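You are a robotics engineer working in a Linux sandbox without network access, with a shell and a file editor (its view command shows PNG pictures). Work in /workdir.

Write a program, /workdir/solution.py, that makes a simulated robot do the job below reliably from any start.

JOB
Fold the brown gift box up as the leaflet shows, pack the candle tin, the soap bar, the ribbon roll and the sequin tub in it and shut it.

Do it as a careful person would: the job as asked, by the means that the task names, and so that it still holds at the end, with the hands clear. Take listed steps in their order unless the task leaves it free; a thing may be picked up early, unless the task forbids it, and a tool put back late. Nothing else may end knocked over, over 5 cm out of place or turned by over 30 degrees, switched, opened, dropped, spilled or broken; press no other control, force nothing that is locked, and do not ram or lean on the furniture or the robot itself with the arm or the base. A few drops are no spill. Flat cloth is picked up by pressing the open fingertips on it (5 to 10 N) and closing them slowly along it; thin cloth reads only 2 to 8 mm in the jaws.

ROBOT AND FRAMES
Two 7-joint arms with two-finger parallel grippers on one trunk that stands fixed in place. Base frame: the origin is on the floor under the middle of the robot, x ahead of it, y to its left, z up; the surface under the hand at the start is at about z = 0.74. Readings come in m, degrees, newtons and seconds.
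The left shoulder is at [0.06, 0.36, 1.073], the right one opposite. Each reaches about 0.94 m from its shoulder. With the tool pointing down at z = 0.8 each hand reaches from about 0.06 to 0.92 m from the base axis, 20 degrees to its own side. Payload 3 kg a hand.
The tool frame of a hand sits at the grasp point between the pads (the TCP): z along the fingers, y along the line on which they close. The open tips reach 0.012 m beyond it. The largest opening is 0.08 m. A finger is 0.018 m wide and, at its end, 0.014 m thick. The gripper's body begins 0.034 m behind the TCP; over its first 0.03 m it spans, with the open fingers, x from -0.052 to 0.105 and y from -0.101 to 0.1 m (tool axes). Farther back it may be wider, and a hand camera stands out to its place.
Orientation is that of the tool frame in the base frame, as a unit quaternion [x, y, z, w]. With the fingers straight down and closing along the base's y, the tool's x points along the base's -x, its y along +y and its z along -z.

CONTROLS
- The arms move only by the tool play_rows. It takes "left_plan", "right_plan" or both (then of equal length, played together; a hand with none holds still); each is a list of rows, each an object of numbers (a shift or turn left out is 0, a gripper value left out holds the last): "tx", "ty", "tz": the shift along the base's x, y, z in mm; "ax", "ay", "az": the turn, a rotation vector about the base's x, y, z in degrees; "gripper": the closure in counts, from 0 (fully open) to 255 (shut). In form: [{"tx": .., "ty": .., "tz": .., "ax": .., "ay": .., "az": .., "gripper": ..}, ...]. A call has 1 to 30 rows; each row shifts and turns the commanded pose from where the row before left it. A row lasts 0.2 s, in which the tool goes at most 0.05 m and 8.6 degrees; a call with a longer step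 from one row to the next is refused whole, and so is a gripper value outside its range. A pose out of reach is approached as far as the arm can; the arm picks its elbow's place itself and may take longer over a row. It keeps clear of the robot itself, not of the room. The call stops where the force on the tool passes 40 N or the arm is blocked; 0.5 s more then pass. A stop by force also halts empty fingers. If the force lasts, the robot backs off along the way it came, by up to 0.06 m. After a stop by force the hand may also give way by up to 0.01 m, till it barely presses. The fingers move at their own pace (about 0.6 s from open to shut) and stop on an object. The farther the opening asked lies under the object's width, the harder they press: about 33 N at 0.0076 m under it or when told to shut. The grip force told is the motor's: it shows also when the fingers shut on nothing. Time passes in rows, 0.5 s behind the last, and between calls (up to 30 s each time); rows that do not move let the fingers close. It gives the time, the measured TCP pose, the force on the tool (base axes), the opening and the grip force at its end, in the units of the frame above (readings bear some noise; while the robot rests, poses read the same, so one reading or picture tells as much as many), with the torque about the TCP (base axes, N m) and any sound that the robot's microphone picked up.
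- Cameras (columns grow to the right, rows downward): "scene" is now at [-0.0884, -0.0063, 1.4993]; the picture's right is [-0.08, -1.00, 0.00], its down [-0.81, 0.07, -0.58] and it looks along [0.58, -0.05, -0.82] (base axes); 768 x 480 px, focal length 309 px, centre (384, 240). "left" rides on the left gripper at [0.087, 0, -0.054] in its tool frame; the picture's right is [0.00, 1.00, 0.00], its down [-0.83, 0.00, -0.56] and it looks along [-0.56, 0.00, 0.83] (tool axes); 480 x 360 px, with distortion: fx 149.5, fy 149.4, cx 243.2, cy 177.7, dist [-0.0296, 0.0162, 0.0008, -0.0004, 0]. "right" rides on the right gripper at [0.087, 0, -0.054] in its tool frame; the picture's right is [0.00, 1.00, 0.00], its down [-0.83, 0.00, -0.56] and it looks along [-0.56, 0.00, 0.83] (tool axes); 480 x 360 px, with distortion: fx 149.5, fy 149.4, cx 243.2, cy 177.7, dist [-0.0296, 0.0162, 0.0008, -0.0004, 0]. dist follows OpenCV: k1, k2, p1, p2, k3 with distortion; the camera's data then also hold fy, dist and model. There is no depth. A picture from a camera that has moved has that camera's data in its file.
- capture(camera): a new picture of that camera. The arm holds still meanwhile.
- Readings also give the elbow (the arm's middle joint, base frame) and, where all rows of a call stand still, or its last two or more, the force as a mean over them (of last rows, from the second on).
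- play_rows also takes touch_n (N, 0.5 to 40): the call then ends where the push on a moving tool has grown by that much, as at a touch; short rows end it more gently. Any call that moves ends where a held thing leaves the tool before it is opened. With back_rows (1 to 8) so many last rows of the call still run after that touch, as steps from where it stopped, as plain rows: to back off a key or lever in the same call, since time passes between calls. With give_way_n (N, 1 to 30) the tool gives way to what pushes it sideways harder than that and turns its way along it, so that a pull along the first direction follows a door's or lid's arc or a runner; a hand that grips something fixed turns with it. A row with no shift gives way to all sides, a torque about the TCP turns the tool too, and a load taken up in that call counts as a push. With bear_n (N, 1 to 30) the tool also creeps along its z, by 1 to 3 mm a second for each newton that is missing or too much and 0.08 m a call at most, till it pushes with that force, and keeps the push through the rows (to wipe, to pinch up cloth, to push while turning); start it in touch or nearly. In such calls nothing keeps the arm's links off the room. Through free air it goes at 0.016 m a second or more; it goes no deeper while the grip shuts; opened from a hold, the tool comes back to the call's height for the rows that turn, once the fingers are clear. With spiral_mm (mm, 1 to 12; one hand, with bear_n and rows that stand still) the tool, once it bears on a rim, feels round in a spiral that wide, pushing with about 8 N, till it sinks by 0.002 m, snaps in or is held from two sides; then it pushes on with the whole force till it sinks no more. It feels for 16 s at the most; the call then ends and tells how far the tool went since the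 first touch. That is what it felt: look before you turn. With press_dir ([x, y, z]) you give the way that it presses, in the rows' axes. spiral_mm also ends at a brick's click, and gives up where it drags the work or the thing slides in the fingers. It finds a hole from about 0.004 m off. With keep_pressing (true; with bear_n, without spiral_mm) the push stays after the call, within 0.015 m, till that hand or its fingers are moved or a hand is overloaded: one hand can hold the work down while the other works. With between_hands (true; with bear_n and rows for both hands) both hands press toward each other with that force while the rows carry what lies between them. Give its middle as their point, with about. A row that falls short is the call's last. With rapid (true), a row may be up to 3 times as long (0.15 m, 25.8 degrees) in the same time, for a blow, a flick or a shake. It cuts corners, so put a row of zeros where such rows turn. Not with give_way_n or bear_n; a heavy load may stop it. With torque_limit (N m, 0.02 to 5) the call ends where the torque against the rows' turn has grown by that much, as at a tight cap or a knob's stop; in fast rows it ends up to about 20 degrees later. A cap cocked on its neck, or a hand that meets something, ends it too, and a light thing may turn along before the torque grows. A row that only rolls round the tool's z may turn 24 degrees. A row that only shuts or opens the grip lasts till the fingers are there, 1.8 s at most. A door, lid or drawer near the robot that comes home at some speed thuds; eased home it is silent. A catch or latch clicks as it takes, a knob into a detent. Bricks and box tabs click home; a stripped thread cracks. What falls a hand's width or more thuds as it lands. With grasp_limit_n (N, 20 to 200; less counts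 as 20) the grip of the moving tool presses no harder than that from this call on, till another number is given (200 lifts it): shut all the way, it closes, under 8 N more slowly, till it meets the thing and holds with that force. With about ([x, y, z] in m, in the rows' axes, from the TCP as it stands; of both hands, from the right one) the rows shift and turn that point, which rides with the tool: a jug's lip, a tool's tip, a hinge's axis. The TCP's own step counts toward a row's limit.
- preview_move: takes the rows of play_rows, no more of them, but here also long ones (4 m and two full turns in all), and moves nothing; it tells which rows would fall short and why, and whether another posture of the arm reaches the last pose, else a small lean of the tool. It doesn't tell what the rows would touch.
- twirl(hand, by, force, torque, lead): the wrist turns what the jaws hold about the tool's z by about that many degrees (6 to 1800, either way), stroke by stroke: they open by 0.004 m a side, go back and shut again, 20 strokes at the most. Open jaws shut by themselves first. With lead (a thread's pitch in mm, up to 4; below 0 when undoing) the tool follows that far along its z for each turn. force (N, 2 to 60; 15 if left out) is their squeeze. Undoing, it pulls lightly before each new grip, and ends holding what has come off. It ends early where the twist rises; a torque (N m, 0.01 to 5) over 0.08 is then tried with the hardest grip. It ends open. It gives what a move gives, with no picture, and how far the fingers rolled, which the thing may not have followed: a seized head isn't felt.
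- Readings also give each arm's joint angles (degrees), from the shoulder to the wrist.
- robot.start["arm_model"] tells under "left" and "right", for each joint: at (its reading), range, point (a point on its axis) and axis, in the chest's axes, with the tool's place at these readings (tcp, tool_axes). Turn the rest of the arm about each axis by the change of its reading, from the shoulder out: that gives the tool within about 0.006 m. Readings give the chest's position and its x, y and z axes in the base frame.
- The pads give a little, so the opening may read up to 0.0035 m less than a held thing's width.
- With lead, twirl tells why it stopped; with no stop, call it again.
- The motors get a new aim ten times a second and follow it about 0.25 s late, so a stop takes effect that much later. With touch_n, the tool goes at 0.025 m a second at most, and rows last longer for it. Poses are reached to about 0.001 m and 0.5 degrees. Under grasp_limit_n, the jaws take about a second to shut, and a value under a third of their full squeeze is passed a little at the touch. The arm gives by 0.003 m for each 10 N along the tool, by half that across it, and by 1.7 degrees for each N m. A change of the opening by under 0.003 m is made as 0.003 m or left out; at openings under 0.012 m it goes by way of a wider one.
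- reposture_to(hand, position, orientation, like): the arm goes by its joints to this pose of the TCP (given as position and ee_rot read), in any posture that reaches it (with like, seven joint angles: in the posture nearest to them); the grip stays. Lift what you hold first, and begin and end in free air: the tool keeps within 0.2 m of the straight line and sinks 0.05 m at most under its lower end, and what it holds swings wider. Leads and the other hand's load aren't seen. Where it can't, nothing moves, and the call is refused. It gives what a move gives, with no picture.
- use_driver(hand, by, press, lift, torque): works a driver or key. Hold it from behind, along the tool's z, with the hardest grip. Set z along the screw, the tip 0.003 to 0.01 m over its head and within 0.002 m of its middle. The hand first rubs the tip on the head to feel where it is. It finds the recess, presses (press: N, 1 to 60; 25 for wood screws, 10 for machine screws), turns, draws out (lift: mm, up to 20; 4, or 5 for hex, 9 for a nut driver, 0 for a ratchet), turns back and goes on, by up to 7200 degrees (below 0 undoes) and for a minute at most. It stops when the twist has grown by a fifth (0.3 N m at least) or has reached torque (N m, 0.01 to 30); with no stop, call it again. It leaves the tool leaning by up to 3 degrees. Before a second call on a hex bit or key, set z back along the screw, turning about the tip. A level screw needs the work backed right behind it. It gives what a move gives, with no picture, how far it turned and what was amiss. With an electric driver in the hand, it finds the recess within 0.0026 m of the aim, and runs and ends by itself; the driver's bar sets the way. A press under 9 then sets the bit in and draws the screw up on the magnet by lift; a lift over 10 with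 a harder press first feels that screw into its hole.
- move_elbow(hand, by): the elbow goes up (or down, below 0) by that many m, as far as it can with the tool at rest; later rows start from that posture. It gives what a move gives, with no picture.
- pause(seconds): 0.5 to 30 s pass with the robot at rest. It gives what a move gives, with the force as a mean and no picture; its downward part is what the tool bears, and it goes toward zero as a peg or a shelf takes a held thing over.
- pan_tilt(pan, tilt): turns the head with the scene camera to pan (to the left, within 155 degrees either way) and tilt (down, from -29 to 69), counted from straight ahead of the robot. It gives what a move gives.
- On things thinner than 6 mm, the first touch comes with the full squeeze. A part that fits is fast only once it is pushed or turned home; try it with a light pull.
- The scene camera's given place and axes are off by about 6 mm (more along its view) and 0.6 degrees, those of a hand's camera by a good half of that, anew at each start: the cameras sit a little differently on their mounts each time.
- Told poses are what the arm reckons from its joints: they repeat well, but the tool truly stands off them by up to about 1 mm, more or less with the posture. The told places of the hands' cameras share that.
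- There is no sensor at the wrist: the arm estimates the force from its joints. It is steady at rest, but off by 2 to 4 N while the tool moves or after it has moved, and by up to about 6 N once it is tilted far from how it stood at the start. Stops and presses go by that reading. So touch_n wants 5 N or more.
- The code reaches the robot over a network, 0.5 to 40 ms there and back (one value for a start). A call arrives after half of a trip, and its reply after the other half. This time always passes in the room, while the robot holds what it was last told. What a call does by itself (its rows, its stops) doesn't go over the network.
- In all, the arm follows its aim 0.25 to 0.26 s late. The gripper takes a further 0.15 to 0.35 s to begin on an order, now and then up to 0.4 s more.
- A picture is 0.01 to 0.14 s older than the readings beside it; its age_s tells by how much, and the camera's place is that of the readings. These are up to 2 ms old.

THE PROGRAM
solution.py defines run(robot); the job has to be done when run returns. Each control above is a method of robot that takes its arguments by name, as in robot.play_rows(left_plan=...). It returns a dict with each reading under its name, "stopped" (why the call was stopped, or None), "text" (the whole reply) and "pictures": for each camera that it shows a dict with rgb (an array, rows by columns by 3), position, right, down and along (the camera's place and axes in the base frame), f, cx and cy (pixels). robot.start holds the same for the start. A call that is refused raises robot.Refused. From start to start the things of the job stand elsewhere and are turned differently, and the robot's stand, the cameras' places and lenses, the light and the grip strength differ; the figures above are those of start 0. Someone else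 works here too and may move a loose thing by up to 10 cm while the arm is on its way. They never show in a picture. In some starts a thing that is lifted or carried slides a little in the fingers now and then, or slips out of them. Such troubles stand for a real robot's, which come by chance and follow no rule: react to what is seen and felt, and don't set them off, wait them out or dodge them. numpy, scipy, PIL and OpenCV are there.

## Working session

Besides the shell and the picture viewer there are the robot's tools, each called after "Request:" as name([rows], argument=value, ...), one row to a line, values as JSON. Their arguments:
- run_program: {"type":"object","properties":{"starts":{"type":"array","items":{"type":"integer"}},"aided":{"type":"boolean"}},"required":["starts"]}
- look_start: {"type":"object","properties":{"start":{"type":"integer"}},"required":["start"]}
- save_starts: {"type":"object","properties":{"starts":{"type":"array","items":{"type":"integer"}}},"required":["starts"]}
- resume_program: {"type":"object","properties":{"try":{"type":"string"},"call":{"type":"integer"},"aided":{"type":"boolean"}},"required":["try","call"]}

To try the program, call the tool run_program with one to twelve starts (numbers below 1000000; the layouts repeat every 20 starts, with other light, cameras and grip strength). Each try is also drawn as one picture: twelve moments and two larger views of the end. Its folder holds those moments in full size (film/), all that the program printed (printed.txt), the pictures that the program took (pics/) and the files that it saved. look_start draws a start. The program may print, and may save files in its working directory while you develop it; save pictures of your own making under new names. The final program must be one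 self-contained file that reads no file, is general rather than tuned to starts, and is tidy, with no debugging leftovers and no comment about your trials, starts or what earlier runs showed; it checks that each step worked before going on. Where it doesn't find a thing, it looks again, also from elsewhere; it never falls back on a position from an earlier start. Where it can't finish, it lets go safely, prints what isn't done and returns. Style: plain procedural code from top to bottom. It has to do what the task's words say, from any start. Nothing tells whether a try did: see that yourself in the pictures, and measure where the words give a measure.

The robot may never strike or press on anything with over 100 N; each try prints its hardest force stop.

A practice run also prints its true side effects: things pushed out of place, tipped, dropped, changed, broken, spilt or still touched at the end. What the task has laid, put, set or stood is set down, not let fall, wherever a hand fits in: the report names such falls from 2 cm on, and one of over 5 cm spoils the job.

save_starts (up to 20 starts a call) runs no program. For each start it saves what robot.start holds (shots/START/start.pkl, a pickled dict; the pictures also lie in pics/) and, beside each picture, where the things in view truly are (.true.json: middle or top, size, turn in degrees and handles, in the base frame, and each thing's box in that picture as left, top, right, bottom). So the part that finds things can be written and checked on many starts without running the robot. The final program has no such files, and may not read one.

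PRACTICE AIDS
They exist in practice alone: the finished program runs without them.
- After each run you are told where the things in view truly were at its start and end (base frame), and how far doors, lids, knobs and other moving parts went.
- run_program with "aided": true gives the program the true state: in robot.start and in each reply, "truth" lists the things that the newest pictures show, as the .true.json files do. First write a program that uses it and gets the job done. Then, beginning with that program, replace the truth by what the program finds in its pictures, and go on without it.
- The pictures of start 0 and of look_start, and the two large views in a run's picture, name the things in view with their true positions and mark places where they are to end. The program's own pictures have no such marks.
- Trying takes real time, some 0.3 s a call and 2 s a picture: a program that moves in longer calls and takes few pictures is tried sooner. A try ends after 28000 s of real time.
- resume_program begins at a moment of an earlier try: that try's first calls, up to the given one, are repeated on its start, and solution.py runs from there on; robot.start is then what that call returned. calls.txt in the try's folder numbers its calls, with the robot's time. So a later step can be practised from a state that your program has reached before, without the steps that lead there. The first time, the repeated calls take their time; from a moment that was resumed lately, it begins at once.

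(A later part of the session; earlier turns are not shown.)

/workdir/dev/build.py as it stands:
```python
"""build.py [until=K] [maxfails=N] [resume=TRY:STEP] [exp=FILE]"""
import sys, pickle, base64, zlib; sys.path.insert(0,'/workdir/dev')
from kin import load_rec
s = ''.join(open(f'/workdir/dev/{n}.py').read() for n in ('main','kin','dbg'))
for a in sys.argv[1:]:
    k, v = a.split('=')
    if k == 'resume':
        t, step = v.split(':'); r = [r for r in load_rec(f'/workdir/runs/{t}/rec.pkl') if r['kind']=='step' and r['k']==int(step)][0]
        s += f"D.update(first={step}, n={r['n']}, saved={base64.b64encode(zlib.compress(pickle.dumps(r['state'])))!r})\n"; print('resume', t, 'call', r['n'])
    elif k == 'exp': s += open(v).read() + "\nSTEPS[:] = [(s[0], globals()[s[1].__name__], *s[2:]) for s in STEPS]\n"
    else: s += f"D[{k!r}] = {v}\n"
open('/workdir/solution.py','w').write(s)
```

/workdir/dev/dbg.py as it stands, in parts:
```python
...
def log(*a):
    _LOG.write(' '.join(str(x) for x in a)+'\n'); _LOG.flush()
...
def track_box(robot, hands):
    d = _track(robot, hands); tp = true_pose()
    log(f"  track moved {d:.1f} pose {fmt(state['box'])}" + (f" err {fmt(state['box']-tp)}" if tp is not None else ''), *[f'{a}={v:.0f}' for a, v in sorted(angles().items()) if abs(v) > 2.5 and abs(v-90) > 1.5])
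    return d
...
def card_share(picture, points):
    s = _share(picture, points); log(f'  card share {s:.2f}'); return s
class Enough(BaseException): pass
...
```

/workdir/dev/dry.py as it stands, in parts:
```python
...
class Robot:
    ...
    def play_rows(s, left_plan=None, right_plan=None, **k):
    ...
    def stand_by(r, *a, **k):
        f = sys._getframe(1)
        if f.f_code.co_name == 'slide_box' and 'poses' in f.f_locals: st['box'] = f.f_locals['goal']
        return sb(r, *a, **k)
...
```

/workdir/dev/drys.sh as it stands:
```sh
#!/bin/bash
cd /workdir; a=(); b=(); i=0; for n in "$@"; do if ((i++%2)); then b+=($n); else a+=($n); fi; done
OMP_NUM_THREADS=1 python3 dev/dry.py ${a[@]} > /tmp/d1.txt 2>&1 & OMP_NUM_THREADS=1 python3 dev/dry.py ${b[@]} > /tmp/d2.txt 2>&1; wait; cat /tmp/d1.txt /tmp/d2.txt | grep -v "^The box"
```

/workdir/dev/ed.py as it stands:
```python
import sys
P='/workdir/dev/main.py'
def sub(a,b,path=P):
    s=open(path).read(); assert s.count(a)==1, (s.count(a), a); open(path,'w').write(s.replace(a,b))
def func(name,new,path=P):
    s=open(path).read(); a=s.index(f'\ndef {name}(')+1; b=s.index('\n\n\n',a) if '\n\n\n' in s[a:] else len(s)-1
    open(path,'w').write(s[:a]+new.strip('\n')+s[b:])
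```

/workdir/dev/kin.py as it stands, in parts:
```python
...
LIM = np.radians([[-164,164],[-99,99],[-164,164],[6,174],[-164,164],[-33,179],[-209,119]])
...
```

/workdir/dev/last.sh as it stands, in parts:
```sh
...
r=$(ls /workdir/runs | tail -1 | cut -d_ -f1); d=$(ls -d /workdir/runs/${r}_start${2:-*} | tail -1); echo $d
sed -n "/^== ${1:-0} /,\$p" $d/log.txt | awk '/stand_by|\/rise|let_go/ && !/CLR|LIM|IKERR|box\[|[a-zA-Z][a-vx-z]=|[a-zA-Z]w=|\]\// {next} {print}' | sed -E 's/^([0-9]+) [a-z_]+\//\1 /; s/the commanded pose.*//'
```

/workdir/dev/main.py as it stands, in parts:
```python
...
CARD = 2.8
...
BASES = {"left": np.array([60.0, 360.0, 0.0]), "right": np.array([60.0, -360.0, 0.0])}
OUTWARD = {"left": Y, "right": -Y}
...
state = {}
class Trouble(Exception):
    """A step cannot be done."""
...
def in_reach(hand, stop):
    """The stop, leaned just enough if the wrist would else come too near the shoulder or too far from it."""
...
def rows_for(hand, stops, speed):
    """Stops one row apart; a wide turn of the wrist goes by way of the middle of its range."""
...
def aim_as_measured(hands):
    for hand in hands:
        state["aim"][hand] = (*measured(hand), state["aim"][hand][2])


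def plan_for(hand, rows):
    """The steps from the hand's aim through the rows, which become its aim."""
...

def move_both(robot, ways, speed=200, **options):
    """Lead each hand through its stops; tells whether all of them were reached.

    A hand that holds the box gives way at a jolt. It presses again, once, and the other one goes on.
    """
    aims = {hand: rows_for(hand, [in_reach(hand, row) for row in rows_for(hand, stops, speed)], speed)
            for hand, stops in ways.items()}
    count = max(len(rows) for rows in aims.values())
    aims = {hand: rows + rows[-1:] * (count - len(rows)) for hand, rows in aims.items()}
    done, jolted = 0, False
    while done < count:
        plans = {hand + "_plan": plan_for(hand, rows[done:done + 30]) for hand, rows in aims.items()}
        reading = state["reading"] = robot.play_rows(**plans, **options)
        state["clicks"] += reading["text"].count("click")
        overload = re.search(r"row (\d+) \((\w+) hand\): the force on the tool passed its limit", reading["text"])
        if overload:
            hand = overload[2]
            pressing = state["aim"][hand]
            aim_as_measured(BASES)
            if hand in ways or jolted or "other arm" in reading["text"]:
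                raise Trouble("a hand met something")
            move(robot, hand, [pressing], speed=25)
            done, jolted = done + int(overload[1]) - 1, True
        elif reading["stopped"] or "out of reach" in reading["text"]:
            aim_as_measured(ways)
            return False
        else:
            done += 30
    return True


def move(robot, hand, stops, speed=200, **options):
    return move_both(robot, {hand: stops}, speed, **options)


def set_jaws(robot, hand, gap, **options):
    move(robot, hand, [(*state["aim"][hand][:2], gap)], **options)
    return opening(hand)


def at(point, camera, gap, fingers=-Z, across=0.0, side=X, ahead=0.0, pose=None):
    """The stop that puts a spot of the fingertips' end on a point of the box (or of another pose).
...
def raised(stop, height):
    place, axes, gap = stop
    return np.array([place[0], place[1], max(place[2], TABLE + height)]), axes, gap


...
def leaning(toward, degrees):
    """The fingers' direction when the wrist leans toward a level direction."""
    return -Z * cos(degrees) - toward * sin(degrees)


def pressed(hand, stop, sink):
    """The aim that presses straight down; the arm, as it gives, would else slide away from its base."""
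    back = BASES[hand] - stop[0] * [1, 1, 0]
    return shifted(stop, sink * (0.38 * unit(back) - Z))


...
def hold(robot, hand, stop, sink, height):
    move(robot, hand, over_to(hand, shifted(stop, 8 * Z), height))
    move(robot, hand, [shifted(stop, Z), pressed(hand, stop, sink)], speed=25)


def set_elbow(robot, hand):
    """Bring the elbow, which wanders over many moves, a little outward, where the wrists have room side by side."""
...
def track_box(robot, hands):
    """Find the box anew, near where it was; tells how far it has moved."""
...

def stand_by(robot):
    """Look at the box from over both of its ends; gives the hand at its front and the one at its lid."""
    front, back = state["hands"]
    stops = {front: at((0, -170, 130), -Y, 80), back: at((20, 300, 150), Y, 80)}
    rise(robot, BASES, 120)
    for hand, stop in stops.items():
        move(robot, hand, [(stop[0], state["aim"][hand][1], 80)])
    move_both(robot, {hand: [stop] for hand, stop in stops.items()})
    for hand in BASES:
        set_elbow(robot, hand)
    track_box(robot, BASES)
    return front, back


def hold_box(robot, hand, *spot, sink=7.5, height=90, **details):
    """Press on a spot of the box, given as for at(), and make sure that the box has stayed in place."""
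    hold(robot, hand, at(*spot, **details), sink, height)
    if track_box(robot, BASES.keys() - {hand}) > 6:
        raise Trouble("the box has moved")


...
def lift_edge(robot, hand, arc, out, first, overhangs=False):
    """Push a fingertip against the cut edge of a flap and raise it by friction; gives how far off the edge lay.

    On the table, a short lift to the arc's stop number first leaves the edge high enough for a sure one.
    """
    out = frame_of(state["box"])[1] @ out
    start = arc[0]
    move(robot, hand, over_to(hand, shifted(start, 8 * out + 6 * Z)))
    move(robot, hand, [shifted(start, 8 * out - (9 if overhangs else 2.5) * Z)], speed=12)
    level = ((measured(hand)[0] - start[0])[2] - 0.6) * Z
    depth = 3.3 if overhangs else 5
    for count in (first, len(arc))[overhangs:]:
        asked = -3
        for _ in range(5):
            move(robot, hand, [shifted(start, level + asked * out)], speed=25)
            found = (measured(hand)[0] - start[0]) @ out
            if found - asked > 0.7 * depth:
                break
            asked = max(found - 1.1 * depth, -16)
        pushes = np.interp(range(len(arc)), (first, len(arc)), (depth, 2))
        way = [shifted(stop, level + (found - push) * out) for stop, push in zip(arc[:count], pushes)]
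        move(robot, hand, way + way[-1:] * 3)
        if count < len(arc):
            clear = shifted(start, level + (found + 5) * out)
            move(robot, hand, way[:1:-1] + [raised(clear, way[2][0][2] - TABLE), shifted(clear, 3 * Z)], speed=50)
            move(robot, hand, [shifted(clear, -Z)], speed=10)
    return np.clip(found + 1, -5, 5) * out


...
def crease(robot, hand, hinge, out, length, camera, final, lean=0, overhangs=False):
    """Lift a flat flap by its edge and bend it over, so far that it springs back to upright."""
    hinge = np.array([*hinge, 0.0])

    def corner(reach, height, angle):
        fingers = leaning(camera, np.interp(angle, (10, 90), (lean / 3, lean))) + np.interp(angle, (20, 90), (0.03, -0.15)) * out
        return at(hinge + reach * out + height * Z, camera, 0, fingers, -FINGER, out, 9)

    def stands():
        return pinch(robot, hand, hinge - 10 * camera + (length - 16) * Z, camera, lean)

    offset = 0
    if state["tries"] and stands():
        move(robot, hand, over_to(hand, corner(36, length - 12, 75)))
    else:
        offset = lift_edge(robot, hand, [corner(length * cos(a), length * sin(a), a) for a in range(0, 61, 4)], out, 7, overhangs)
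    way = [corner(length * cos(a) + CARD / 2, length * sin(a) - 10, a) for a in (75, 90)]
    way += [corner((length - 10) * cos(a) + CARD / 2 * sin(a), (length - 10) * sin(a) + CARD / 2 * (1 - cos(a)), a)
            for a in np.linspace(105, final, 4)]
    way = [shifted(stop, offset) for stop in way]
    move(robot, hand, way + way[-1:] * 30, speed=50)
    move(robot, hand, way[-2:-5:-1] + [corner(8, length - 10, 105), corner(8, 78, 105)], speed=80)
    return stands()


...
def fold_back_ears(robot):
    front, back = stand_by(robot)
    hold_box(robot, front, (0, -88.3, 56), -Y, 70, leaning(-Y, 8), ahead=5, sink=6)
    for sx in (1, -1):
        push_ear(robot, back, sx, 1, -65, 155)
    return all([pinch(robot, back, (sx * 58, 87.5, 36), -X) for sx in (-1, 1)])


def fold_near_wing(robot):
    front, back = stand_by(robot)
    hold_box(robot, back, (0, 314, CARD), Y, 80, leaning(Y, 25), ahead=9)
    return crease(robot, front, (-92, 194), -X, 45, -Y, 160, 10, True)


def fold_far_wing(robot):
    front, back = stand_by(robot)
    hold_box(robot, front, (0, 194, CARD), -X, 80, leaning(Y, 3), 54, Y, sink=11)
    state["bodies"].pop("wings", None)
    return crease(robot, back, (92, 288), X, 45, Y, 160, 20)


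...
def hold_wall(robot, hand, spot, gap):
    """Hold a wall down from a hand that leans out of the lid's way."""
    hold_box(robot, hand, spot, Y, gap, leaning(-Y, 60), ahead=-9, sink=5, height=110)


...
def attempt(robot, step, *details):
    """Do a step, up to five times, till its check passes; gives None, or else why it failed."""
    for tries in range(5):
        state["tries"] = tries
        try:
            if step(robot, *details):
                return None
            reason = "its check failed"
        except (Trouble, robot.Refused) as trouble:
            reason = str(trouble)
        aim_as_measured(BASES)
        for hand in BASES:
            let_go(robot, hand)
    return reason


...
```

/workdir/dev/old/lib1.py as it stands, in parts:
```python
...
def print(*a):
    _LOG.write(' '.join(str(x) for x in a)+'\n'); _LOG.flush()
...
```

```bash
cd /workdir; python3 dev/build.py maxfails=3; cat > dev/brief.sh <<'E'
#!/bin/bash
# brief.sh [run]: what stands out in each try of a run
r=${1:-$(ls /workdir/runs | tail -1 | cut -d_ -f1)}
for d in /workdir/runs/${r}_start*; do python3 - $d <<'P'
import sys,re
d=sys.argv[1]; print('##',d.split('/')[-1]); step=''; shown=''; prev=''; shares=[]
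def out(s):
    global shown
    if shown!=step: print(step); shown=step
    print('  ',re.sub(r'^(\d+) [a-z_]+/',r'\1 ',s.strip())[:200])
clr={}
for l in open(d+'/log.txt'):
    if re.match(r'== \d',l): step=l.strip()
    elif l.startswith('== end'): print(l.strip().replace("'",''), 'shares',*shares, 'CLR', {k:v for k,v in clr.items() if v[0]<6})
    elif l.startswith('=='): out(prev); out(l)
    elif '!!' in l and not re.search('as much as was asked|left the tool|heard: click, click\'',l): out(prev); out(l[:130]); l=''
    elif 'card share' in l: shares.append(l.split()[-1])
    elif 'track moved' in l:
        m=re.search(r'moved ([\d.]+).*?(?:err \[(.*?)\])?( |$)',l); e=re.search(r'err \[(.*?)\]',l)
        e=[abs(float(v)) for v in e[1].split()] if e else [0,0,0]
        if (float(m[1])>7 and 'slide' not in step) or max(e[:2])>2.2 or e[2]>0.8: out(l)
    elif 'spot' in l and 'False' in l: out(l)
    elif re.search(r'LIM [0-2] |IKERR',l): out(l)
    m=re.search(r'CLR (-?\d+) (\S+) (\S+)',l)
    if m: k=step.split()[1]; clr[k]=min(clr.get(k,(99,)),(int(m[1]),m[2],m[3]))
    if not l.startswith('=='): prev=l
P
done
E
chmod +x dev/brief.sh; dev/brief.sh 068
```

```text
## 068_start10
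== end {top: 90.4, fw: 89.5, in: 88.8, flap: 86.6, Lfe: 89.6, Rfe: 89.6, lid: 93.2, Lw: 90.0, Rw: 89.8, Ls: 90.4, Rs: 90.5, bw: 87.7} shares 0.88 0.00 0.00 CLR {'12': (0, '6.4', '5.7'), '14': (3, '8.25', '8.10')}
## 068_start13
== 6 fold_side 1
   131 rise t=200 r [95.7 -70.9 90.4] F[-0.3 0.2 -0.8] w=40.0
   == FAILED
== 7 fold_side -1
   189 set_jaws t=305 r [-94.9 -69.8 50.3] F[0.1 0.6 2.1] w=2.1 (hold F[-1.0 1.3 1.4]) Ls=89 box[1.7 -0.9 0.2]
   !! ['stopped in row 1 (left hand): the force on the tool passed its limit at 40 N (the readings are from after the stop); the co
   
   == TROUBLE a hand met something
   205 lift_edge t=327 r [-171.9 -68.9 23.6] F[0.9 0.2 1.4] w=8.8 (hold F[-1.1 -0.1 2.2]) Ls=92
   !! ['stopped in row 9 (right hand): the force on the tool passed its limit at 50 N (the readings are from after the stop); the c
   
   == TROUBLE a hand met something
== end {Lfe: -33.7, bw: -0.0, Rbe: -32.4, Rs: 88.7, Ls: 91.0, Lbe: -33.7, lid: 0.0, fw: 0.0, Rw: 0.1, Rfe: -32.4, top: -0.0} shares CLR {}
```

Request:
run_program(starts=[0,7], aided=true)

```text
start 0: the program ran to its end; ended at 865 s after 497 calls; force stops 3, the hardest at 40 N; side effects: none; picture: runs/069_start0/film.png
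truly, at the start (base frame, m): brown gift box middle [0.424, -0.176, 0.741], turned 0.0 degrees; candle tin middle [0.391, -0.443, 0.753], turned -52.0 degrees; brown gift box inside top [0.424, -0.175, 0.743], turned 0.0 degrees; soap bar middle [0.513, -0.528, 0.752], turned -93.0 degrees; ribbon roll middle [0.441, 0.303, 0.75], turned -176.0 degrees; sequin tub middle [0.361, 0.258, 0.752], turned 78.0 degrees; brown gift box wall top middle [0.423, -0.324, 0.741], turned to -0.0 degrees (shut 90.0, open 0.0); brown gift box front wall middle [0.423, -0.294, 0.741], turned to -0.0 degrees (shut 90.0, open 0.0); brown gift box inner wall middle [0.423, -0.354, 0.741], turned to -0.0 degrees (shut 90.0, open 0.0); brown gift box right front ear middle [0.546, -0.294, 0.741], turned to -0.0 degrees (shut 90.0, open 0.0); brown gift box left front ear middle [0.3, -0.293, 0.741], turned to -0.0 degrees (shut 90.0, open 0.0); gift box leaflet middle [0.727, -0.123, 0.873], turned -94.0 degrees; brown gift box right lid wing middle [0.538, 0.058, 0.741], turned to 0.0 degrees (shut 90.0, open 0.0); brown gift box right side middle [0.547, -0.177, 0.741], turned to 0.0 degrees (shut 90.0, open 0.0); brown gift box left side middle [0.301, -0.176, 0.741], turned to 0.0 degrees (shut 90.0, open 0.0); brown gift box right back ear middle [0.548, -0.059, 0.741], turned to 0.0 degrees (shut 90.0, open 0.0)
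truly, at the end (base frame, m): brown gift box wall top middle [0.352, -0.102, 0.795], turned to 88.8 degrees (shut 90.0, open 0.0); brown gift box front wall middle [0.352, -0.106, 0.768], turned to 89.5 degrees (shut 90.0, open 0.0); brown gift box inner wall middle [0.352, -0.099, 0.769], turned to 90.5 degrees (shut 90.0, open 0.0); brown gift box lid flap middle [0.352, -0.094, 0.771], turned to 86.8 degrees (shut 90.0, open 0.0); brown gift box lid middle [0.351, -0.007, 0.794], turned to 92.9 degrees (shut 90.0, open 0.0); brown gift box right side middle [0.447, -0.012, 0.768], turned to 89.6 degrees (shut 90.0, open 0.0); brown gift box left lid wing middle [0.259, -0.012, 0.773], turned to 89.8 degrees (shut 90.0, open 0.0); brown gift box left side middle [0.255, -0.016, 0.768], turned to 90.5 degrees (shut 90.0, open 0.0); brown gift box back wall middle [0.349, 0.079, 0.768], turned to 87.7 degrees (shut 90.0, open 0.0); gift box leaflet middle [0.727, -0.123, 0.873], turned -94.0 degrees
truly, parts that move: brown gift box wall top turns from 90 (shut) to 0 (open) degrees: -0 at the start, -0 to 97.1 on the way, 88.8 at the end; brown gift box front wall turns from 90 (shut) to 0 (open) degrees: -0 at the start, -0 to 90.4 on the way, 89.5 at the end; brown gift box inner wall turns from 90 (shut) to 0 (open) degrees: -0 at the start, -0 to 109.8 on the way, 90.5 at the end; brown gift box right front ear turns from 90 (shut) to 0 (open) degrees: -0 at the start, -69 to 154.8 on the way, 89.6 at the end; brown gift box left front ear turns from 90 (shut) to 0 (open) degrees: -0 at the start, -69.9 to 155.9 on the way, 89.6 at the end; brown gift box right lid wing turns from 90 (shut) to 0 (open) degrees: 0 at the start, 0 to 156.5 on the way, 90 at the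 end; brown gift box right side turns from 90 (shut) to 0 (open) degrees: 0 at the start, 0 to 158 on the way, 89.6 at the end; brown gift box left side turns from 90 (shut) to 0 (open) degrees: 0 at the start, 0 to 158.3 on the way, 90.5 at the end
The box is folded, packed and shut.

start 7: the program ran to its end; ended at 895 s after 539 calls; force stops 2, the hardest at 44 N; side effects: fair box lid is still touched; picture: runs/069_start7/film.png
truly, at the start (base frame, m): brown gift box middle [0.684, -0.043, 0.741], turned -17.0 degrees; candle tin middle [0.677, -0.326, 0.753], turned 0.0 degrees; brown gift box inside top [0.685, -0.041, 0.743], turned -17.0 degrees; soap bar middle [0.706, -0.418, 0.752], turned -162.0 degrees; ribbon roll middle [0.677, 0.436, 0.75], turned 160.0 degrees; sequin tub middle [0.639, 0.35, 0.752], turned 156.0 degrees; brown gift box inner wall middle [0.631, -0.212, 0.741], turned to -0.0 degrees (shut 90.0, open 0.0); brown gift box wall top middle [0.64, -0.184, 0.741], turned to -0.0 degrees (shut 90.0, open 0.0); brown gift box left front ear middle [0.532, -0.118, 0.741], turned to -0.0 degrees (shut 90.0, open 0.0); brown gift box front wall middle [0.649, -0.155, 0.741], turned to -0.0 degrees (shut 90.0, open 0.0); brown gift box left lid wing middle [0.647, 0.215, 0.741], turned to 0.0 degrees (shut 90.0, open 0.0); brown gift box left back ear middle [0.602, 0.106, 0.741], turned to 0.0 degrees (shut 90.0, open 0.0); brown gift box right front ear middle [0.766, -0.192, 0.741], turned to -0.0 degrees (shut 90.0, open 0.0); brown gift box left side middle [0.567, -0.006, 0.741], turned to 0.0 degrees (shut 90.0, open 0.0); brown gift box lid middle [0.754, 0.178, 0.741], turned to 0.0 degrees (shut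 90.0, open 0.0); brown gift box back wall middle [0.72, 0.07, 0.741], turned to -0.0 degrees (shut 90.0, open 0.0)
truly, at the end (base frame, m): brown gift box middle [0.638, -0.063, 0.741], turned -2.0 degrees; candle tin middle [0.672, -0.097, 0.756], turned 56.0 degrees; brown gift box inside top [0.638, -0.061, 0.743], turned -2.0 degrees; soap bar middle [0.6, -0.088, 0.755], turned -92.0 degrees; ribbon roll middle [0.674, -0.026, 0.753], turned 159.0 degrees; sequin tub middle [0.602, -0.024, 0.755], turned 144.0 degrees; brown gift box lid middle [0.639, -0.02, 0.867], turned to 33.1 degrees (shut 90.0, open 0.0); brown gift box wall top middle [0.635, -0.152, 0.795], turned to 88.8 degrees (shut 90.0, open 0.0); brown gift box lid flap middle [0.637, -0.088, 0.93], turned to 79.3 degrees (shut 90.0, open 0.0); brown gift box right lid wing middle [0.731, -0.042, 0.858], turned to 88.0 degrees (shut 90.0, open 0.0); brown gift box front wall middle [0.635, -0.155, 0.768], turned to 89.5 degrees (shut 90.0, open 0.0); brown gift box inner wall middle [0.635, -0.148, 0.769], turned to 90.4 degrees (shut 90.0, open 0.0); brown gift box back wall middle [0.64, 0.028, 0.768], turned to 90.5 degrees (shut 90.0, open 0.0); brown gift box left lid wing middle [0.543, -0.036, 0.858], turned to 80.4 degrees (shut 90.0, open 0.0); brown gift box right back ear middle [0.708, 0.023, 0.768], turned to 90.3 degrees (shut 90.0, open 0.0); brown gift box left back ear middle [0.573, 0.027, 0.768], turned to 90.2 degrees (shut 90.0, open 0.0)
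truly, parts that move: brown gift box inner wall turns from 90 (shut) to 0 (open) degrees: -0 at the start, -0 to 106.9 on the way, 90.4 at the end; brown gift box wall top turns from 90 (shut) to 0 (open) degrees: -0 at the start, -0 to 97.1 on the way, 88.8 at the end; brown gift box left front ear turns from 90 (shut) to 0 (open) degrees: -0 at the start, -66.4 to 157.3 on the way, 89.6 at the end; brown gift box front wall turns from 90 (shut) to 0 (open) degrees: -0 at the start, -0 to 90.5 on the way, 89.5 at the end; brown gift box left lid wing turns from 90 (shut) to 0 (open) degrees: 0 at the start, 0 to 142 on the way, 80.4 at the end; brown gift box left back ear turns from 90 (shut) to 0 (open) degrees: 0 at the start, -66.4 to 157 on the way, 90.2 at the end; brown gift box right front ear turns from 90 (shut) to 0 (open) degrees: -0 at the start, -41.3 to 154.4 on the way, 89.6 at the end; brown gift box left side turns from 90 (shut) to 0 (open) degrees: 0 at the start, -1 to 157.3 on the way, 89.9 at the end
```

```bash
cd /workdir; dev/brief.sh
```

```text
## 069_start0
== 5 slide_box
   47 hold t=63 r [49.7 -20.1 15.4] F[1.1 -0.3 0.2] w=1.9
   !! ['stopped in row 3 (right hand): the force on the tool passed its limit at 40 N (the readings are from after the stop); the c
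   
   == TROUBLE a hand met something
== 7 fold_side -1
   139 set_jaws t=220 r [-94.5 -69.9 50.7] F[0.8 -0.5 -0.4] w=2.4 (hold F[1.0 -1.0 0.6]) Ls=90 CLR 25 8.18 8.19 LIM 8 r4
   !! ['stopped in row 1 (left hand): the force on the tool passed its limit at 40 N (the readings are from after the stop); the co
== 9 roll_front_wall
   226 seat_tabs t=388 r [32.3 -80.1 28.4] F[-0.7 -0.9 1.0] w=23.5 (hold F[-0.1 -1.1 2.3]) in=64
   !! ['stopped in row 6 (left hand): the force on the tool passed its limit at 40 N (the readings are from after the stop); the co
== 14 raise_back_wall
   345 rise t=612 l [65.8 316.6 120.3] F[1.8 -1.2 -0.2] w=39.6 r [-2.3 136.8 71.9] F[0.4 -1.3 0.5] w=79.4 CLR 2 8.10 8.25
   !! ['right hand out of reach, approached as far as the arm can: row 2 (row 2: the arm would meet the other arm; short by 0.009 m
== 17 pack ribbon roll
   spot ribbon roll False
== end {top: 88.8, fw: 89.5, in: 90.5, flap: 86.8, Rfe: 89.6, Lfe: 89.6, lid: 92.9, Rw: 90.0, Rs: 89.6, Lw: 89.8, Ls: 90.5, bw: 87.7} shares 1.00 0.00 0.00 CLR {'14': (2, '8.10', '8.25')}
## 069_start7
== 6 fold_side 1
   122 rise t=178 r [95.6 -70.5 90.3] F[1.4 -0.9 -2.5] w=40.1
   == FAILED
   track moved 16.1 pose [628.6 -60.0 -4.2] err [-0.4 -0.6 0.2] Rs=27
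== 12 fold_far_wing
   track moved 15.5 pose [637.5 -59.2 -2.4] err [1.3 -0.6 0.3] Lw=83
== 13 fold_flap
   track moved 9.5 pose [642.1 -59.7 -0.4] err [0.9 -0.6 0.3] Lw=83 Rw=88
== 15 pack candle tin
   421 set_down t=747 r [32.9 -29.5 23.3] F[0.9 0.8 -0.3] w=52.9 cand[32.8 -29.1 16.0]/0
   !! ['stopped in row 1 (right hand): the force on the tool passed its limit at 40 N (the readings are from after the stop); the c
   
   == TROUBLE a hand met something
   spot candle tin False
== 19 shut_lid
   track moved 2.4 pose [639.7 -63.3 -1.8] err [1.0 -2.8 -0.3] Rw=88 flap=79
   532 shut_lid t=891 l [4.9 76.7 106.5] F[1.5 1.7 4.0] w=79.6 (hold F[3.7 -1.5 3.0]) Lbe=91 bw=90 lid=40 box[-2.0 0.1 0.3]
   !! ['stopped in row 19 (left hand): the force on the tool passed its limit at 44 N (the readings are from after the stop); the c
   
   == TROUBLE a hand met something
== end {lid: 33.1, top: 88.8, flap: 79.3, Rw: 88.0, fw: 89.5, in: 90.4, bw: 90.5, Lw: 80.4, Rbe: 90.3, Rfe: 89.6, Lbe: 90.2} shares 1.00 CLR {'12': (1, '5.7', '6.3'), '14': (0, '8.10', '8.25')}
```

```bash
cd /workdir; cat > dev/part.sh <<'E'
#!/bin/bash
# part.sh RUN START STEP: one step's log
awk -v k=$3 '/^== [0-9]/{on=($2==k)} on' /workdir/runs/$1_start$2/log.txt | awk '/stand_by|\/rise|let_go/ && !/CLR|LIM|IKERR|box\[|[a-zA-Z][a-vx-z]=|[a-zA-Z]w=|\]\// {next} {print}' | sed -E 's/^([0-9]+) [a-z_]+\//\1 /; s/\(the readings are.*//; s/ t=[0-9]+//' | cut -c1-190
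E
chmod +x dev/part.sh; dev/part.sh 069 7 6; dev/part.sh 068 13 6 | head -22; dev/part.sh 069 7 11
```

```text
== 6 fold_side 1
  track moved 0.2 pose [637.7 -60.7 -0.7] err [-0.3 -0.5 0.0]
97 hold l [-25.6 70.4 23.2] F[2.6 0.5 0.8] w=79.9
98 hold l [-25.7 70.2 15.0] F[0.2 -2.2 15.0] w=79.7
  track moved 0.7 pose [637.5 -60.4 -0.6] err [-0.4 -0.2 0.2]
100 lift_edge r [171.4 -69.0 20.7] F[-0.1 0.3 -1.3] w=25.7
101 lift_edge r [171.4 -69.6 13.0] F[0.3 -0.6 2.7] w=0.0
102 lift_edge r [161.1 -70.4 13.0] F[8.8 -0.0 -0.4] w=0.0
103 lift_edge r [157.0 -72.2 13.1] F[10.5 -2.8 -2.4] w=0.0 (hold F[-3.8 2.4 16.1]) box[-3.2 1.0 -1.3]
104 lift_edge r [153.7 -73.6 13.2] F[12.0 -3.9 -3.4] w=0.0
105 lift_edge r [151.5 -74.1 13.6] F[14.3 -5.8 -1.3] w=0.0 box[-6.9 1.8 -2.4]
106 lift_edge r [151.4 -74.2 13.6] F[14.1 -5.9 -1.3] w=0.0
107 lift_edge r [144.8 -74.8 35.0] F[13.1 -6.6 -0.4] w=0.0 Rs=25
108 lift_edge r [155.2 -69.4 15.5] F[2.5 -0.9 0.7] w=0.0 Rs=8
109 lift_edge r [155.8 -69.8 13.1] F[-0.1 -0.8 2.2] w=0.0
110 lift_edge r [159.4 -69.7 12.9] F[-0.8 -0.4 0.4] w=0.0
111 lift_edge r [153.1 -70.1 12.9] F[2.6 -0.9 -0.3] w=0.0
112 lift_edge r [149.8 -71.0 13.0] F[8.3 -1.8 -1.3] w=0.0 CLR 24 6.3 5.7
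113 lift_edge r [149.8 -71.0 13.0] F[8.3 -2.0 -1.0] w=0.0 CLR 24 6.3 5.7
114 lift_edge r [149.7 -71.0 13.0] F[8.0 -1.9 -0.9] w=0.0 CLR 24 6.3 5.7
115 lift_edge r [121.7 -71.1 58.1] F[1.4 -0.8 -1.7] w=0.0 Rs=27 box[-9.5 1.0 -3.8] CLR 24 6.3 5.7
116 crease r [64.9 -71.4 24.6] F[2.6 0.8 -1.5] w=0.0 CLR 10 8.18 8.25
117 crease r [64.7 -71.4 24.9] F[2.8 0.6 -1.5] w=0.0 CLR 10 8.18 8.25
118 crease r [119.5 -71.8 90.0] F[0.8 0.3 -1.9] w=0.0 CLR 15 8.18 8.25
119 pinch r [96.3 -70.7 50.6] F[1.9 -0.9 -0.1] w=55.9 CLR 24 8.18 8.25
120 set_jaws r [95.2 -71.0 49.6] F[1.2 -1.0 -0.8] w=0.2
121 set_jaws r [96.0 -70.7 50.3] F[0.8 -0.1 -2.1] w=40.1 CLR 24 8.18 8.25
== FAILED
124 rise l [-27.9 72.4 121.9] F[1.0 0.1 0.4] w=79.9 CLR 12 8.25 8.25
125 set_jaws r [96.0 -70.4 89.8] F[1.5 -0.6 -2.6] w=80.1 CLR 22 8.25 8.25
126 rise r [95.8 -71.0 129.0] F[0.9 -0.4 -1.3] w=80.1 CLR 16 8.25 8.25
== 6 fold_side 1
127 rise l [-27.6 72.2 122.2] F[1.2 -0.6 0.0] w=79.9 r [96.1 -70.5 129.8] F[0.6 -0.6 -0.2] w=80.1 CLR 17 8.25 8.25
  track moved 16.1 pose [628.6 -60.0 -4.2] err [-0.4 -0.6 0.2] Rs=27
135 hold l [-24.4 70.0 23.9] F[0.8 0.6 0.0] w=79.9
136 hold l [-25.4 70.0 15.1] F[3.0 -1.5 13.7] w=79.7
  track moved 0.4 pose [628.5 -59.7 -4.2] err [-0.1 -0.4 0.0] Rs=27
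138 pinch r [96.2 -69.4 49.2] F[-0.4 -0.4 -0.2] w=55.9 CLR 24 8.18 8.25
139 set_jaws r [95.7 -69.8 49.6] F[1.9 0.4 -0.8] w=0.0 CLR 23 8.18 8.25
140 set_jaws r [96.1 -69.9 49.9] F[2.6 0.5 -1.8] w=39.9 CLR 24 8.18 8.25
142 lift_edge r [171.0 -69.0 19.4] F[0.3 -0.7 -2.2] w=0.0
143 lift_edge r [171.6 -69.2 12.8] F[-1.5 -0.7 3.3] w=0.0
144 lift_edge r [161.3 -70.0 14.4] F[5.7 -0.6 1.5] w=0.0 Rs=29
145 lift_edge r [158.0 -70.6 16.5] F[8.3 -1.6 4.5] w=0.0 (hold F[-1.4 0.9 17.2]) Rs=31
146 lift_edge r [156.4 -70.9 17.4] F[11.1 -2.0 5.3] w=0.0
147 lift_edge r [146.3 -69.0 34.7] F[2.3 -1.0 -3.7] w=0.0 Rs=40 box[-3.3 1.3 -1.1]
148 lift_edge r [160.7 -69.3 16.2] F[1.7 0.3 0.6] w=0.0 Rs=22
149 lift_edge r [160.8 -69.0 12.8] F[0.3 -0.6 2.2] w=0.0
150 lift_edge r [159.6 -69.2 12.8] F[1.9 -0.3 -0.7] w=0.0
151 lift_edge r [156.1 -69.4 15.6] F[6.5 -0.6 1.8] w=0.0 Rs=25
152 lift_edge r [154.1 -70.4 17.3] F[10.2 -1.6 4.0] w=0.0 Rs=27
153 lift_edge r [152.8 -70.7 18.1] F[11.2 -2.9 4.9] w=0.0
154 lift_edge r [124.3 -70.4 57.6] F[5.0 0.9 -3.9] w=0.0 Rs=67
155 crease r [66.5 -69.9 34.5] F[-1.1 -1.4 16.4] w=0.0 Rbe=-32 Rfe=-32 Rs=148 CLR 8 8.18 8.25
156 crease r [65.9 -70.0 33.3] F[-1.5 -1.3 14.8] w=0.0 Rbe=-41 Rfe=-41 Rs=150 CLR 11 8.18 8.25
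157 crease r [119.3 -71.4 89.9] F[1.8 1.0 -2.3] w=0.0 Rbe=-17 Rfe=-17 Rs=87 CLR 19 8.18 8.25
158 pinch r [95.9 -69.7 50.6] F[1.4 -0.1 -0.9] w=55.9
159 set_jaws r [95.1 -68.9 50.9] F[-2.5 0.8 1.5] w=2.6
160 set_jaws r [95.5 -68.8 51.1] F[0.2 -0.8 -2.9] w=39.6 CLR 23 8.18 8.25
== 6 fold_side 1
  track moved 0.3 pose [498.5 -25.0 -0.6] err [-0.1 0.2 0.0]
106 hold l [-25.8 70.2 22.7] F[-1.3 -1.1 -0.1] w=80.1
107 hold l [-26.3 70.5 14.7] F[0.2 1.2 17.4] w=80.1
  track moved 0.9 pose [498.2 -24.7 -0.4] err [-0.4 0.5 0.2]
109 lift_edge r [171.6 -69.7 19.2] F[1.4 0.2 1.2] w=43.9
110 lift_edge r [168.4 -67.9 15.4] F[-17.9 -2.1 25.5] w=22.1 (hold F[0.5 3.4 24.5]) box[2.6 -0.7 0.5]
111 lift_edge r [159.7 -69.2 16.0] F[-1.9 3.2 3.7] w=0.5 (hold F[3.4 -1.7 17.5])
112 lift_edge r [154.2 -70.0 16.1] F[2.6 -0.6 1.5] w=0.3
113 lift_edge r [148.4 -69.8 16.4] F[2.3 -0.5 2.3] w=0.3
114 lift_edge r [147.6 -69.7 15.9] F[3.2 -0.3 2.9] w=0.3
115 lift_edge r [147.5 -69.7 15.9] F[3.0 -0.1 2.9] w=0.3
116 lift_edge r [137.7 -70.4 37.2] F[-0.2 -0.1 0.1] w=0.5
117 lift_edge r [152.1 -70.0 18.2] F[-0.0 0.4 0.8] w=0.5
118 lift_edge r [152.2 -70.0 15.8] F[-0.4 -0.8 4.6] w=0.5
119 lift_edge r [159.7 -69.2 15.9] F[-4.4 -0.1 3.8] w=0.0
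120 lift_edge r [154.6 -70.1 16.1] F[2.6 -0.2 1.6] w=0.0
121 lift_edge r [149.3 -70.1 16.2] F[3.1 -0.1 1.9] w=0.0
122 lift_edge r [147.7 -70.1 16.0] F[3.0 -0.5 1.1] w=0.0
123 lift_edge r [147.6 -70.1 15.9] F[2.5 -0.5 1.0] w=0.0
124 lift_edge r [119.5 -70.9 60.6] F[-0.8 -0.8 1.4] w=0.0
125 crease r [64.7 -72.1 24.6] F[1.0 0.2 0.4] w=0.0 CLR 7 8.18 8.25
== 11 fold_near_wing
  track moved 1.0 pose [626.0 -60.0 -4.5] err [1.1 -0.2 0.4]
304 hold l [0.5 311.5 26.1] F[1.9 0.6 1.6] w=79.4
305 hold l [0.2 311.8 17.5] F[5.6 -1.5 17.4] w=79.2
  track moved 0.4 pose [626.2 -59.7 -4.5] err [1.3 -0.4 0.3]
307 lift_edge r [-158.7 202.3 19.1] F[0.9 0.6 -1.9] w=0.0
308 lift_edge r [-158.7 202.0 5.0] F[0.8 1.1 0.0] w=0.0
309 lift_edge r [-150.3 201.8 4.7] F[-5.4 -1.6 0.4] w=0.0
310 lift_edge r [-129.5 200.3 40.7] F[-6.9 -4.4 -3.1] w=0.0 (hold F[11.3 1.1 15.1]) Lw=41 bw=-3 flap=4 lid=-5 box[23.1 3.6 3.4] tilt=4
311 crease r [-75.2 202.5 30.3] F[0.5 2.0 7.3] w=0.0 Lw=142 bw=-0 flap=2 lid=0
312 crease r [-75.2 202.5 30.1] F[0.2 2.1 7.1] w=0.0
313 crease r [-115.9 201.1 89.7] F[0.2 1.2 -2.5] w=0.0 Lw=83
314 pinch r [-92.2 202.0 41.4] F[1.3 0.4 -1.2] w=55.4
315 set_jaws r [-89.5 202.3 42.7] F[2.8 -0.9 -0.4] w=2.6 (hold F[1.8 0.9 18.4]) Lw=88 box[10.4 0.6 1.8]
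316 set_jaws r [-92.3 201.8 41.3] F[0.1 0.7 -1.4] w=39.4 Lw=83
```

```bash
cd /workdir; dev/py - <<'E'
from ed import *
func('move_both', '''def move_both(robot, ways, speed=200, **options):
    """Lead each hand through its stops; tells whether all of them were reached.

    A force that only just reaches the limit counts as a jolt: an idle hand takes its place again and the move goes on.
    """
    aims = {hand: rows_for(hand, [in_reach(hand, row) for row in rows_for(hand, stops, speed)], speed)
            for hand, stops in ways.items()}
    count = max(len(rows) for rows in aims.values())
    aims = {hand: rows + rows[-1:] * (count - len(rows)) for hand, rows in aims.items()}
    idle = {hand: state["aim"][hand] for hand in BASES if hand not in ways}
    done = 0
    while done < count:
        plans = {hand + "_plan": plan_for(hand, rows[done:done + 30]) for hand, rows in aims.items()}
        reading = state["reading"] = robot.play_rows(**plans, **options)
        state["clicks"] += reading["text"].count("click")
        overload = re.search(r"stopped in row (\\d+).* passed its limit at (\\d+) N", reading["text"])
        if overload:
            aim_as_measured(BASES)
            state["jolts"] += 1
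            if int(overload[2]) > 40 or state["jolts"] > 3:
                raise Trouble("a hand met something")
            for hand, stop in idle.items():
                move(robot, hand, [stop], speed=25)
            done += int(overload[1]) - 1
        elif reading["stopped"] or "out of reach" in reading["text"]:
            aim_as_measured(ways)
            return False
        else:
            done += 30
    return True
''')
sub('''        state["tries"] = tries
''','''        state.update(tries=tries, jolts=0)
''')
func('stand_by', '''def stand_by(robot):
    """Look at the box from over both of its ends; gives the hand at its front and the one at its lid."""
    front, back = state["hands"]
    stops = {front: at((0, -170, 130), -Y, 80), back: at((20, 320, 150), Y, 80)}
    for hand in sorted(BASES, key=lambda hand: -state["aim"][hand][0][2]):
        aim = state["aim"][hand]
        move(robot, hand, [raised(aim, 120), (stops[hand][0], aim[1], 80)], grasp_limit_n=200)
    move_both(robot, {hand: [stop] for hand, stop in stops.items()})
    for hand in BASES:
        set_elbow(robot, hand)
    track_box(robot, BASES)
    return front, back
''')
func('hold_box', '''def hold_box(robot, hand, *spot, force=27, height=90, **details):
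    """Press on a spot of the box, given as for at(), and make sure that the box has stayed in place."""
    stop = at(*spot, **details)
    hold(robot, hand, stop, force / 3, height)
    missing = force - state["reading"][hand + "_force"][2]
    move(robot, hand, [pressed(hand, stop, force / 3 + min(missing / 2.5, 6))], speed=25)
    if track_box(robot, BASES.keys() - {hand}) > 6:
        raise Trouble("the box has moved")
''')
sub('leaning(-Y, 8), ahead=5, sink=6)', 'leaning(-Y, 8), ahead=5, force=16)')
s=open(P).read().replace(', 54, Y, sink=11)', ', 54, Y)'); open(P,'w').write(s)
sub('ahead=-9, sink=5, height=110)', 'ahead=-9, force=14, height=110)')
sub('''    start = arc[0]
''','''    start = arc[0]
    set_jaws(robot, hand, start[2])
''')
sub('max(found - 1.1 * depth, -16)','max(found - 1.1 * depth, -20)')
sub('''speed=80)
    return stands()''','''speed=80)
    return stands() and track_box(robot, [hand]) < 7''')
sub('hold_box(robot, back, (0, 314, CARD), Y, 80, leaning(Y, 25), ahead=9)','hold_box(robot, back, (0, 294, CARD), Y, 80, leaning(Y, 30), ahead=9)')
sub('(-92, 194), -X, 45, -Y, 160, 10, True)','(-92, 194), -X, 45, -Y, 160, 15, True)')
E
dev/drys.sh 0 7 8 10 | grep -v "LIM [3-8] .4"
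```

```text
#### start 0 edge 238 t 661 calls 398
   6 fold_side 1 | CLR 16 8.18 8.25 | 68 fold_side/crease
   7 fold_side -1 | LIM 0 r1 | 95 stands/pinch
   7 fold_side -1 | CLR 11 8.18 8.19 | 92 fold_side/crease
   7 fold_side -1 | IKERR 178 | 95 stands/pinch
   12 fold_far_wing | CLR -3 5.7 6.4 | 244 crease/lift_edge
   13 fold_flap | CLR 20 8.10 8.25 | 288 stands/pinch
   14 raise_back_wall | CLR -11 5.7 6.4 | 293 stand_by/stand_by
   19 shut_lid | LIM 0 l6 | 391 shut_lid
   19 shut_lid | IKERR 85 | 396 stand_by/stand_by
#### start 8 edge 394 t 651 calls 397
   6 fold_side 1 | CLR 16 8.18 8.25 | 67 fold_side/crease
   7 fold_side -1 | CLR 10 8.18 8.19 | 91 fold_side/crease
   12 fold_far_wing | CLR 14 5.7 6.4 | 244 crease/lift_edge
   13 fold_flap | CLR 20 8.10 8.25 | 287 stands/pinch
   14 raise_back_wall | CLR -7 8.10 8.18 | 292 stand_by/stand_by
#### start 7 edge 538 t 655 calls 397
   6 fold_side 1 | CLR 16 8.18 8.25 | 67 fold_side/crease
   7 fold_side -1 | CLR 10 8.18 8.19 | 91 fold_side/crease
   12 fold_far_wing | CLR 13 8.25 8.25 | 243 crease/lift_edge
   13 fold_flap | CLR 20 8.10 8.25 | 287 stands/pinch
   14 raise_back_wall | CLR -7 8.10 8.18 | 292 stand_by/stand_by
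#### start 10 edge 338 t 672 calls 408
   6 fold_side 1 | CLR 16 8.25 8.18 | 78 fold_side/crease
   7 fold_side -1 | CLR 11 8.19 8.18 | 102 fold_side/crease
   12 fold_far_wing | CLR 11 6.4 5.7 | 254 crease/lift_edge
   13 fold_flap | CLR 20 8.25 8.10 | 298 stands/pinch
   14 raise_back_wall | CLR -7 8.18 8.10 | 303 stand_by/stand_by
```

```bash
cd /workdir; dev/py - <<'E'
from ed import *
sub('at((20, 320, 150), Y, 80)','at((20, 300, 150), Y, 80)')
sub('''[raised(aim, 120), (stops[hand][0], aim[1], 80)]''','''[raised(aim, 110), (stops[hand][0] + 70 * OUTWARD[hand], aim[1], 80)]''')
E
dev/drys.sh 0 7  | grep -v "LIM [3-8] .4"; python3 dev/build.py maxfails=4
```

```text
#### start 0 edge 238 t 669 calls 398
   6 fold_side 1 | CLR 16 8.18 8.25 | 68 fold_side/crease
   7 fold_side -1 | LIM 0 r1 | 95 stands/pinch
   7 fold_side -1 | CLR 11 8.18 8.19 | 92 fold_side/crease
   7 fold_side -1 | IKERR 178 | 95 stands/pinch
   8 fold_front_ears | IKERR 2 | 99 stand_by/stand_by
   12 fold_far_wing | CLR -4 5.7 6.4 | 244 crease/lift_edge
   13 fold_flap | CLR 15 5.8 6.4 | 265 hold_box/hold
   14 raise_back_wall | CLR 17 5.8 6.4 | 292 stand_by/stand_by
   19 shut_lid | LIM 0 l6 | 391 shut_lid
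   19 shut_lid | IKERR 80 | 396 stand_by/stand_by
#### start 7 edge 538 t 663 calls 397
   6 fold_side 1 | CLR 16 8.18 8.25 | 67 fold_side/crease
   7 fold_side -1 | CLR 10 8.18 8.19 | 91 fold_side/crease
   12 fold_far_wing | CLR 13 8.25 8.25 | 243 crease/lift_edge
   13 fold_flap | CLR 20 8.10 8.25 | 287 stands/pinch
```

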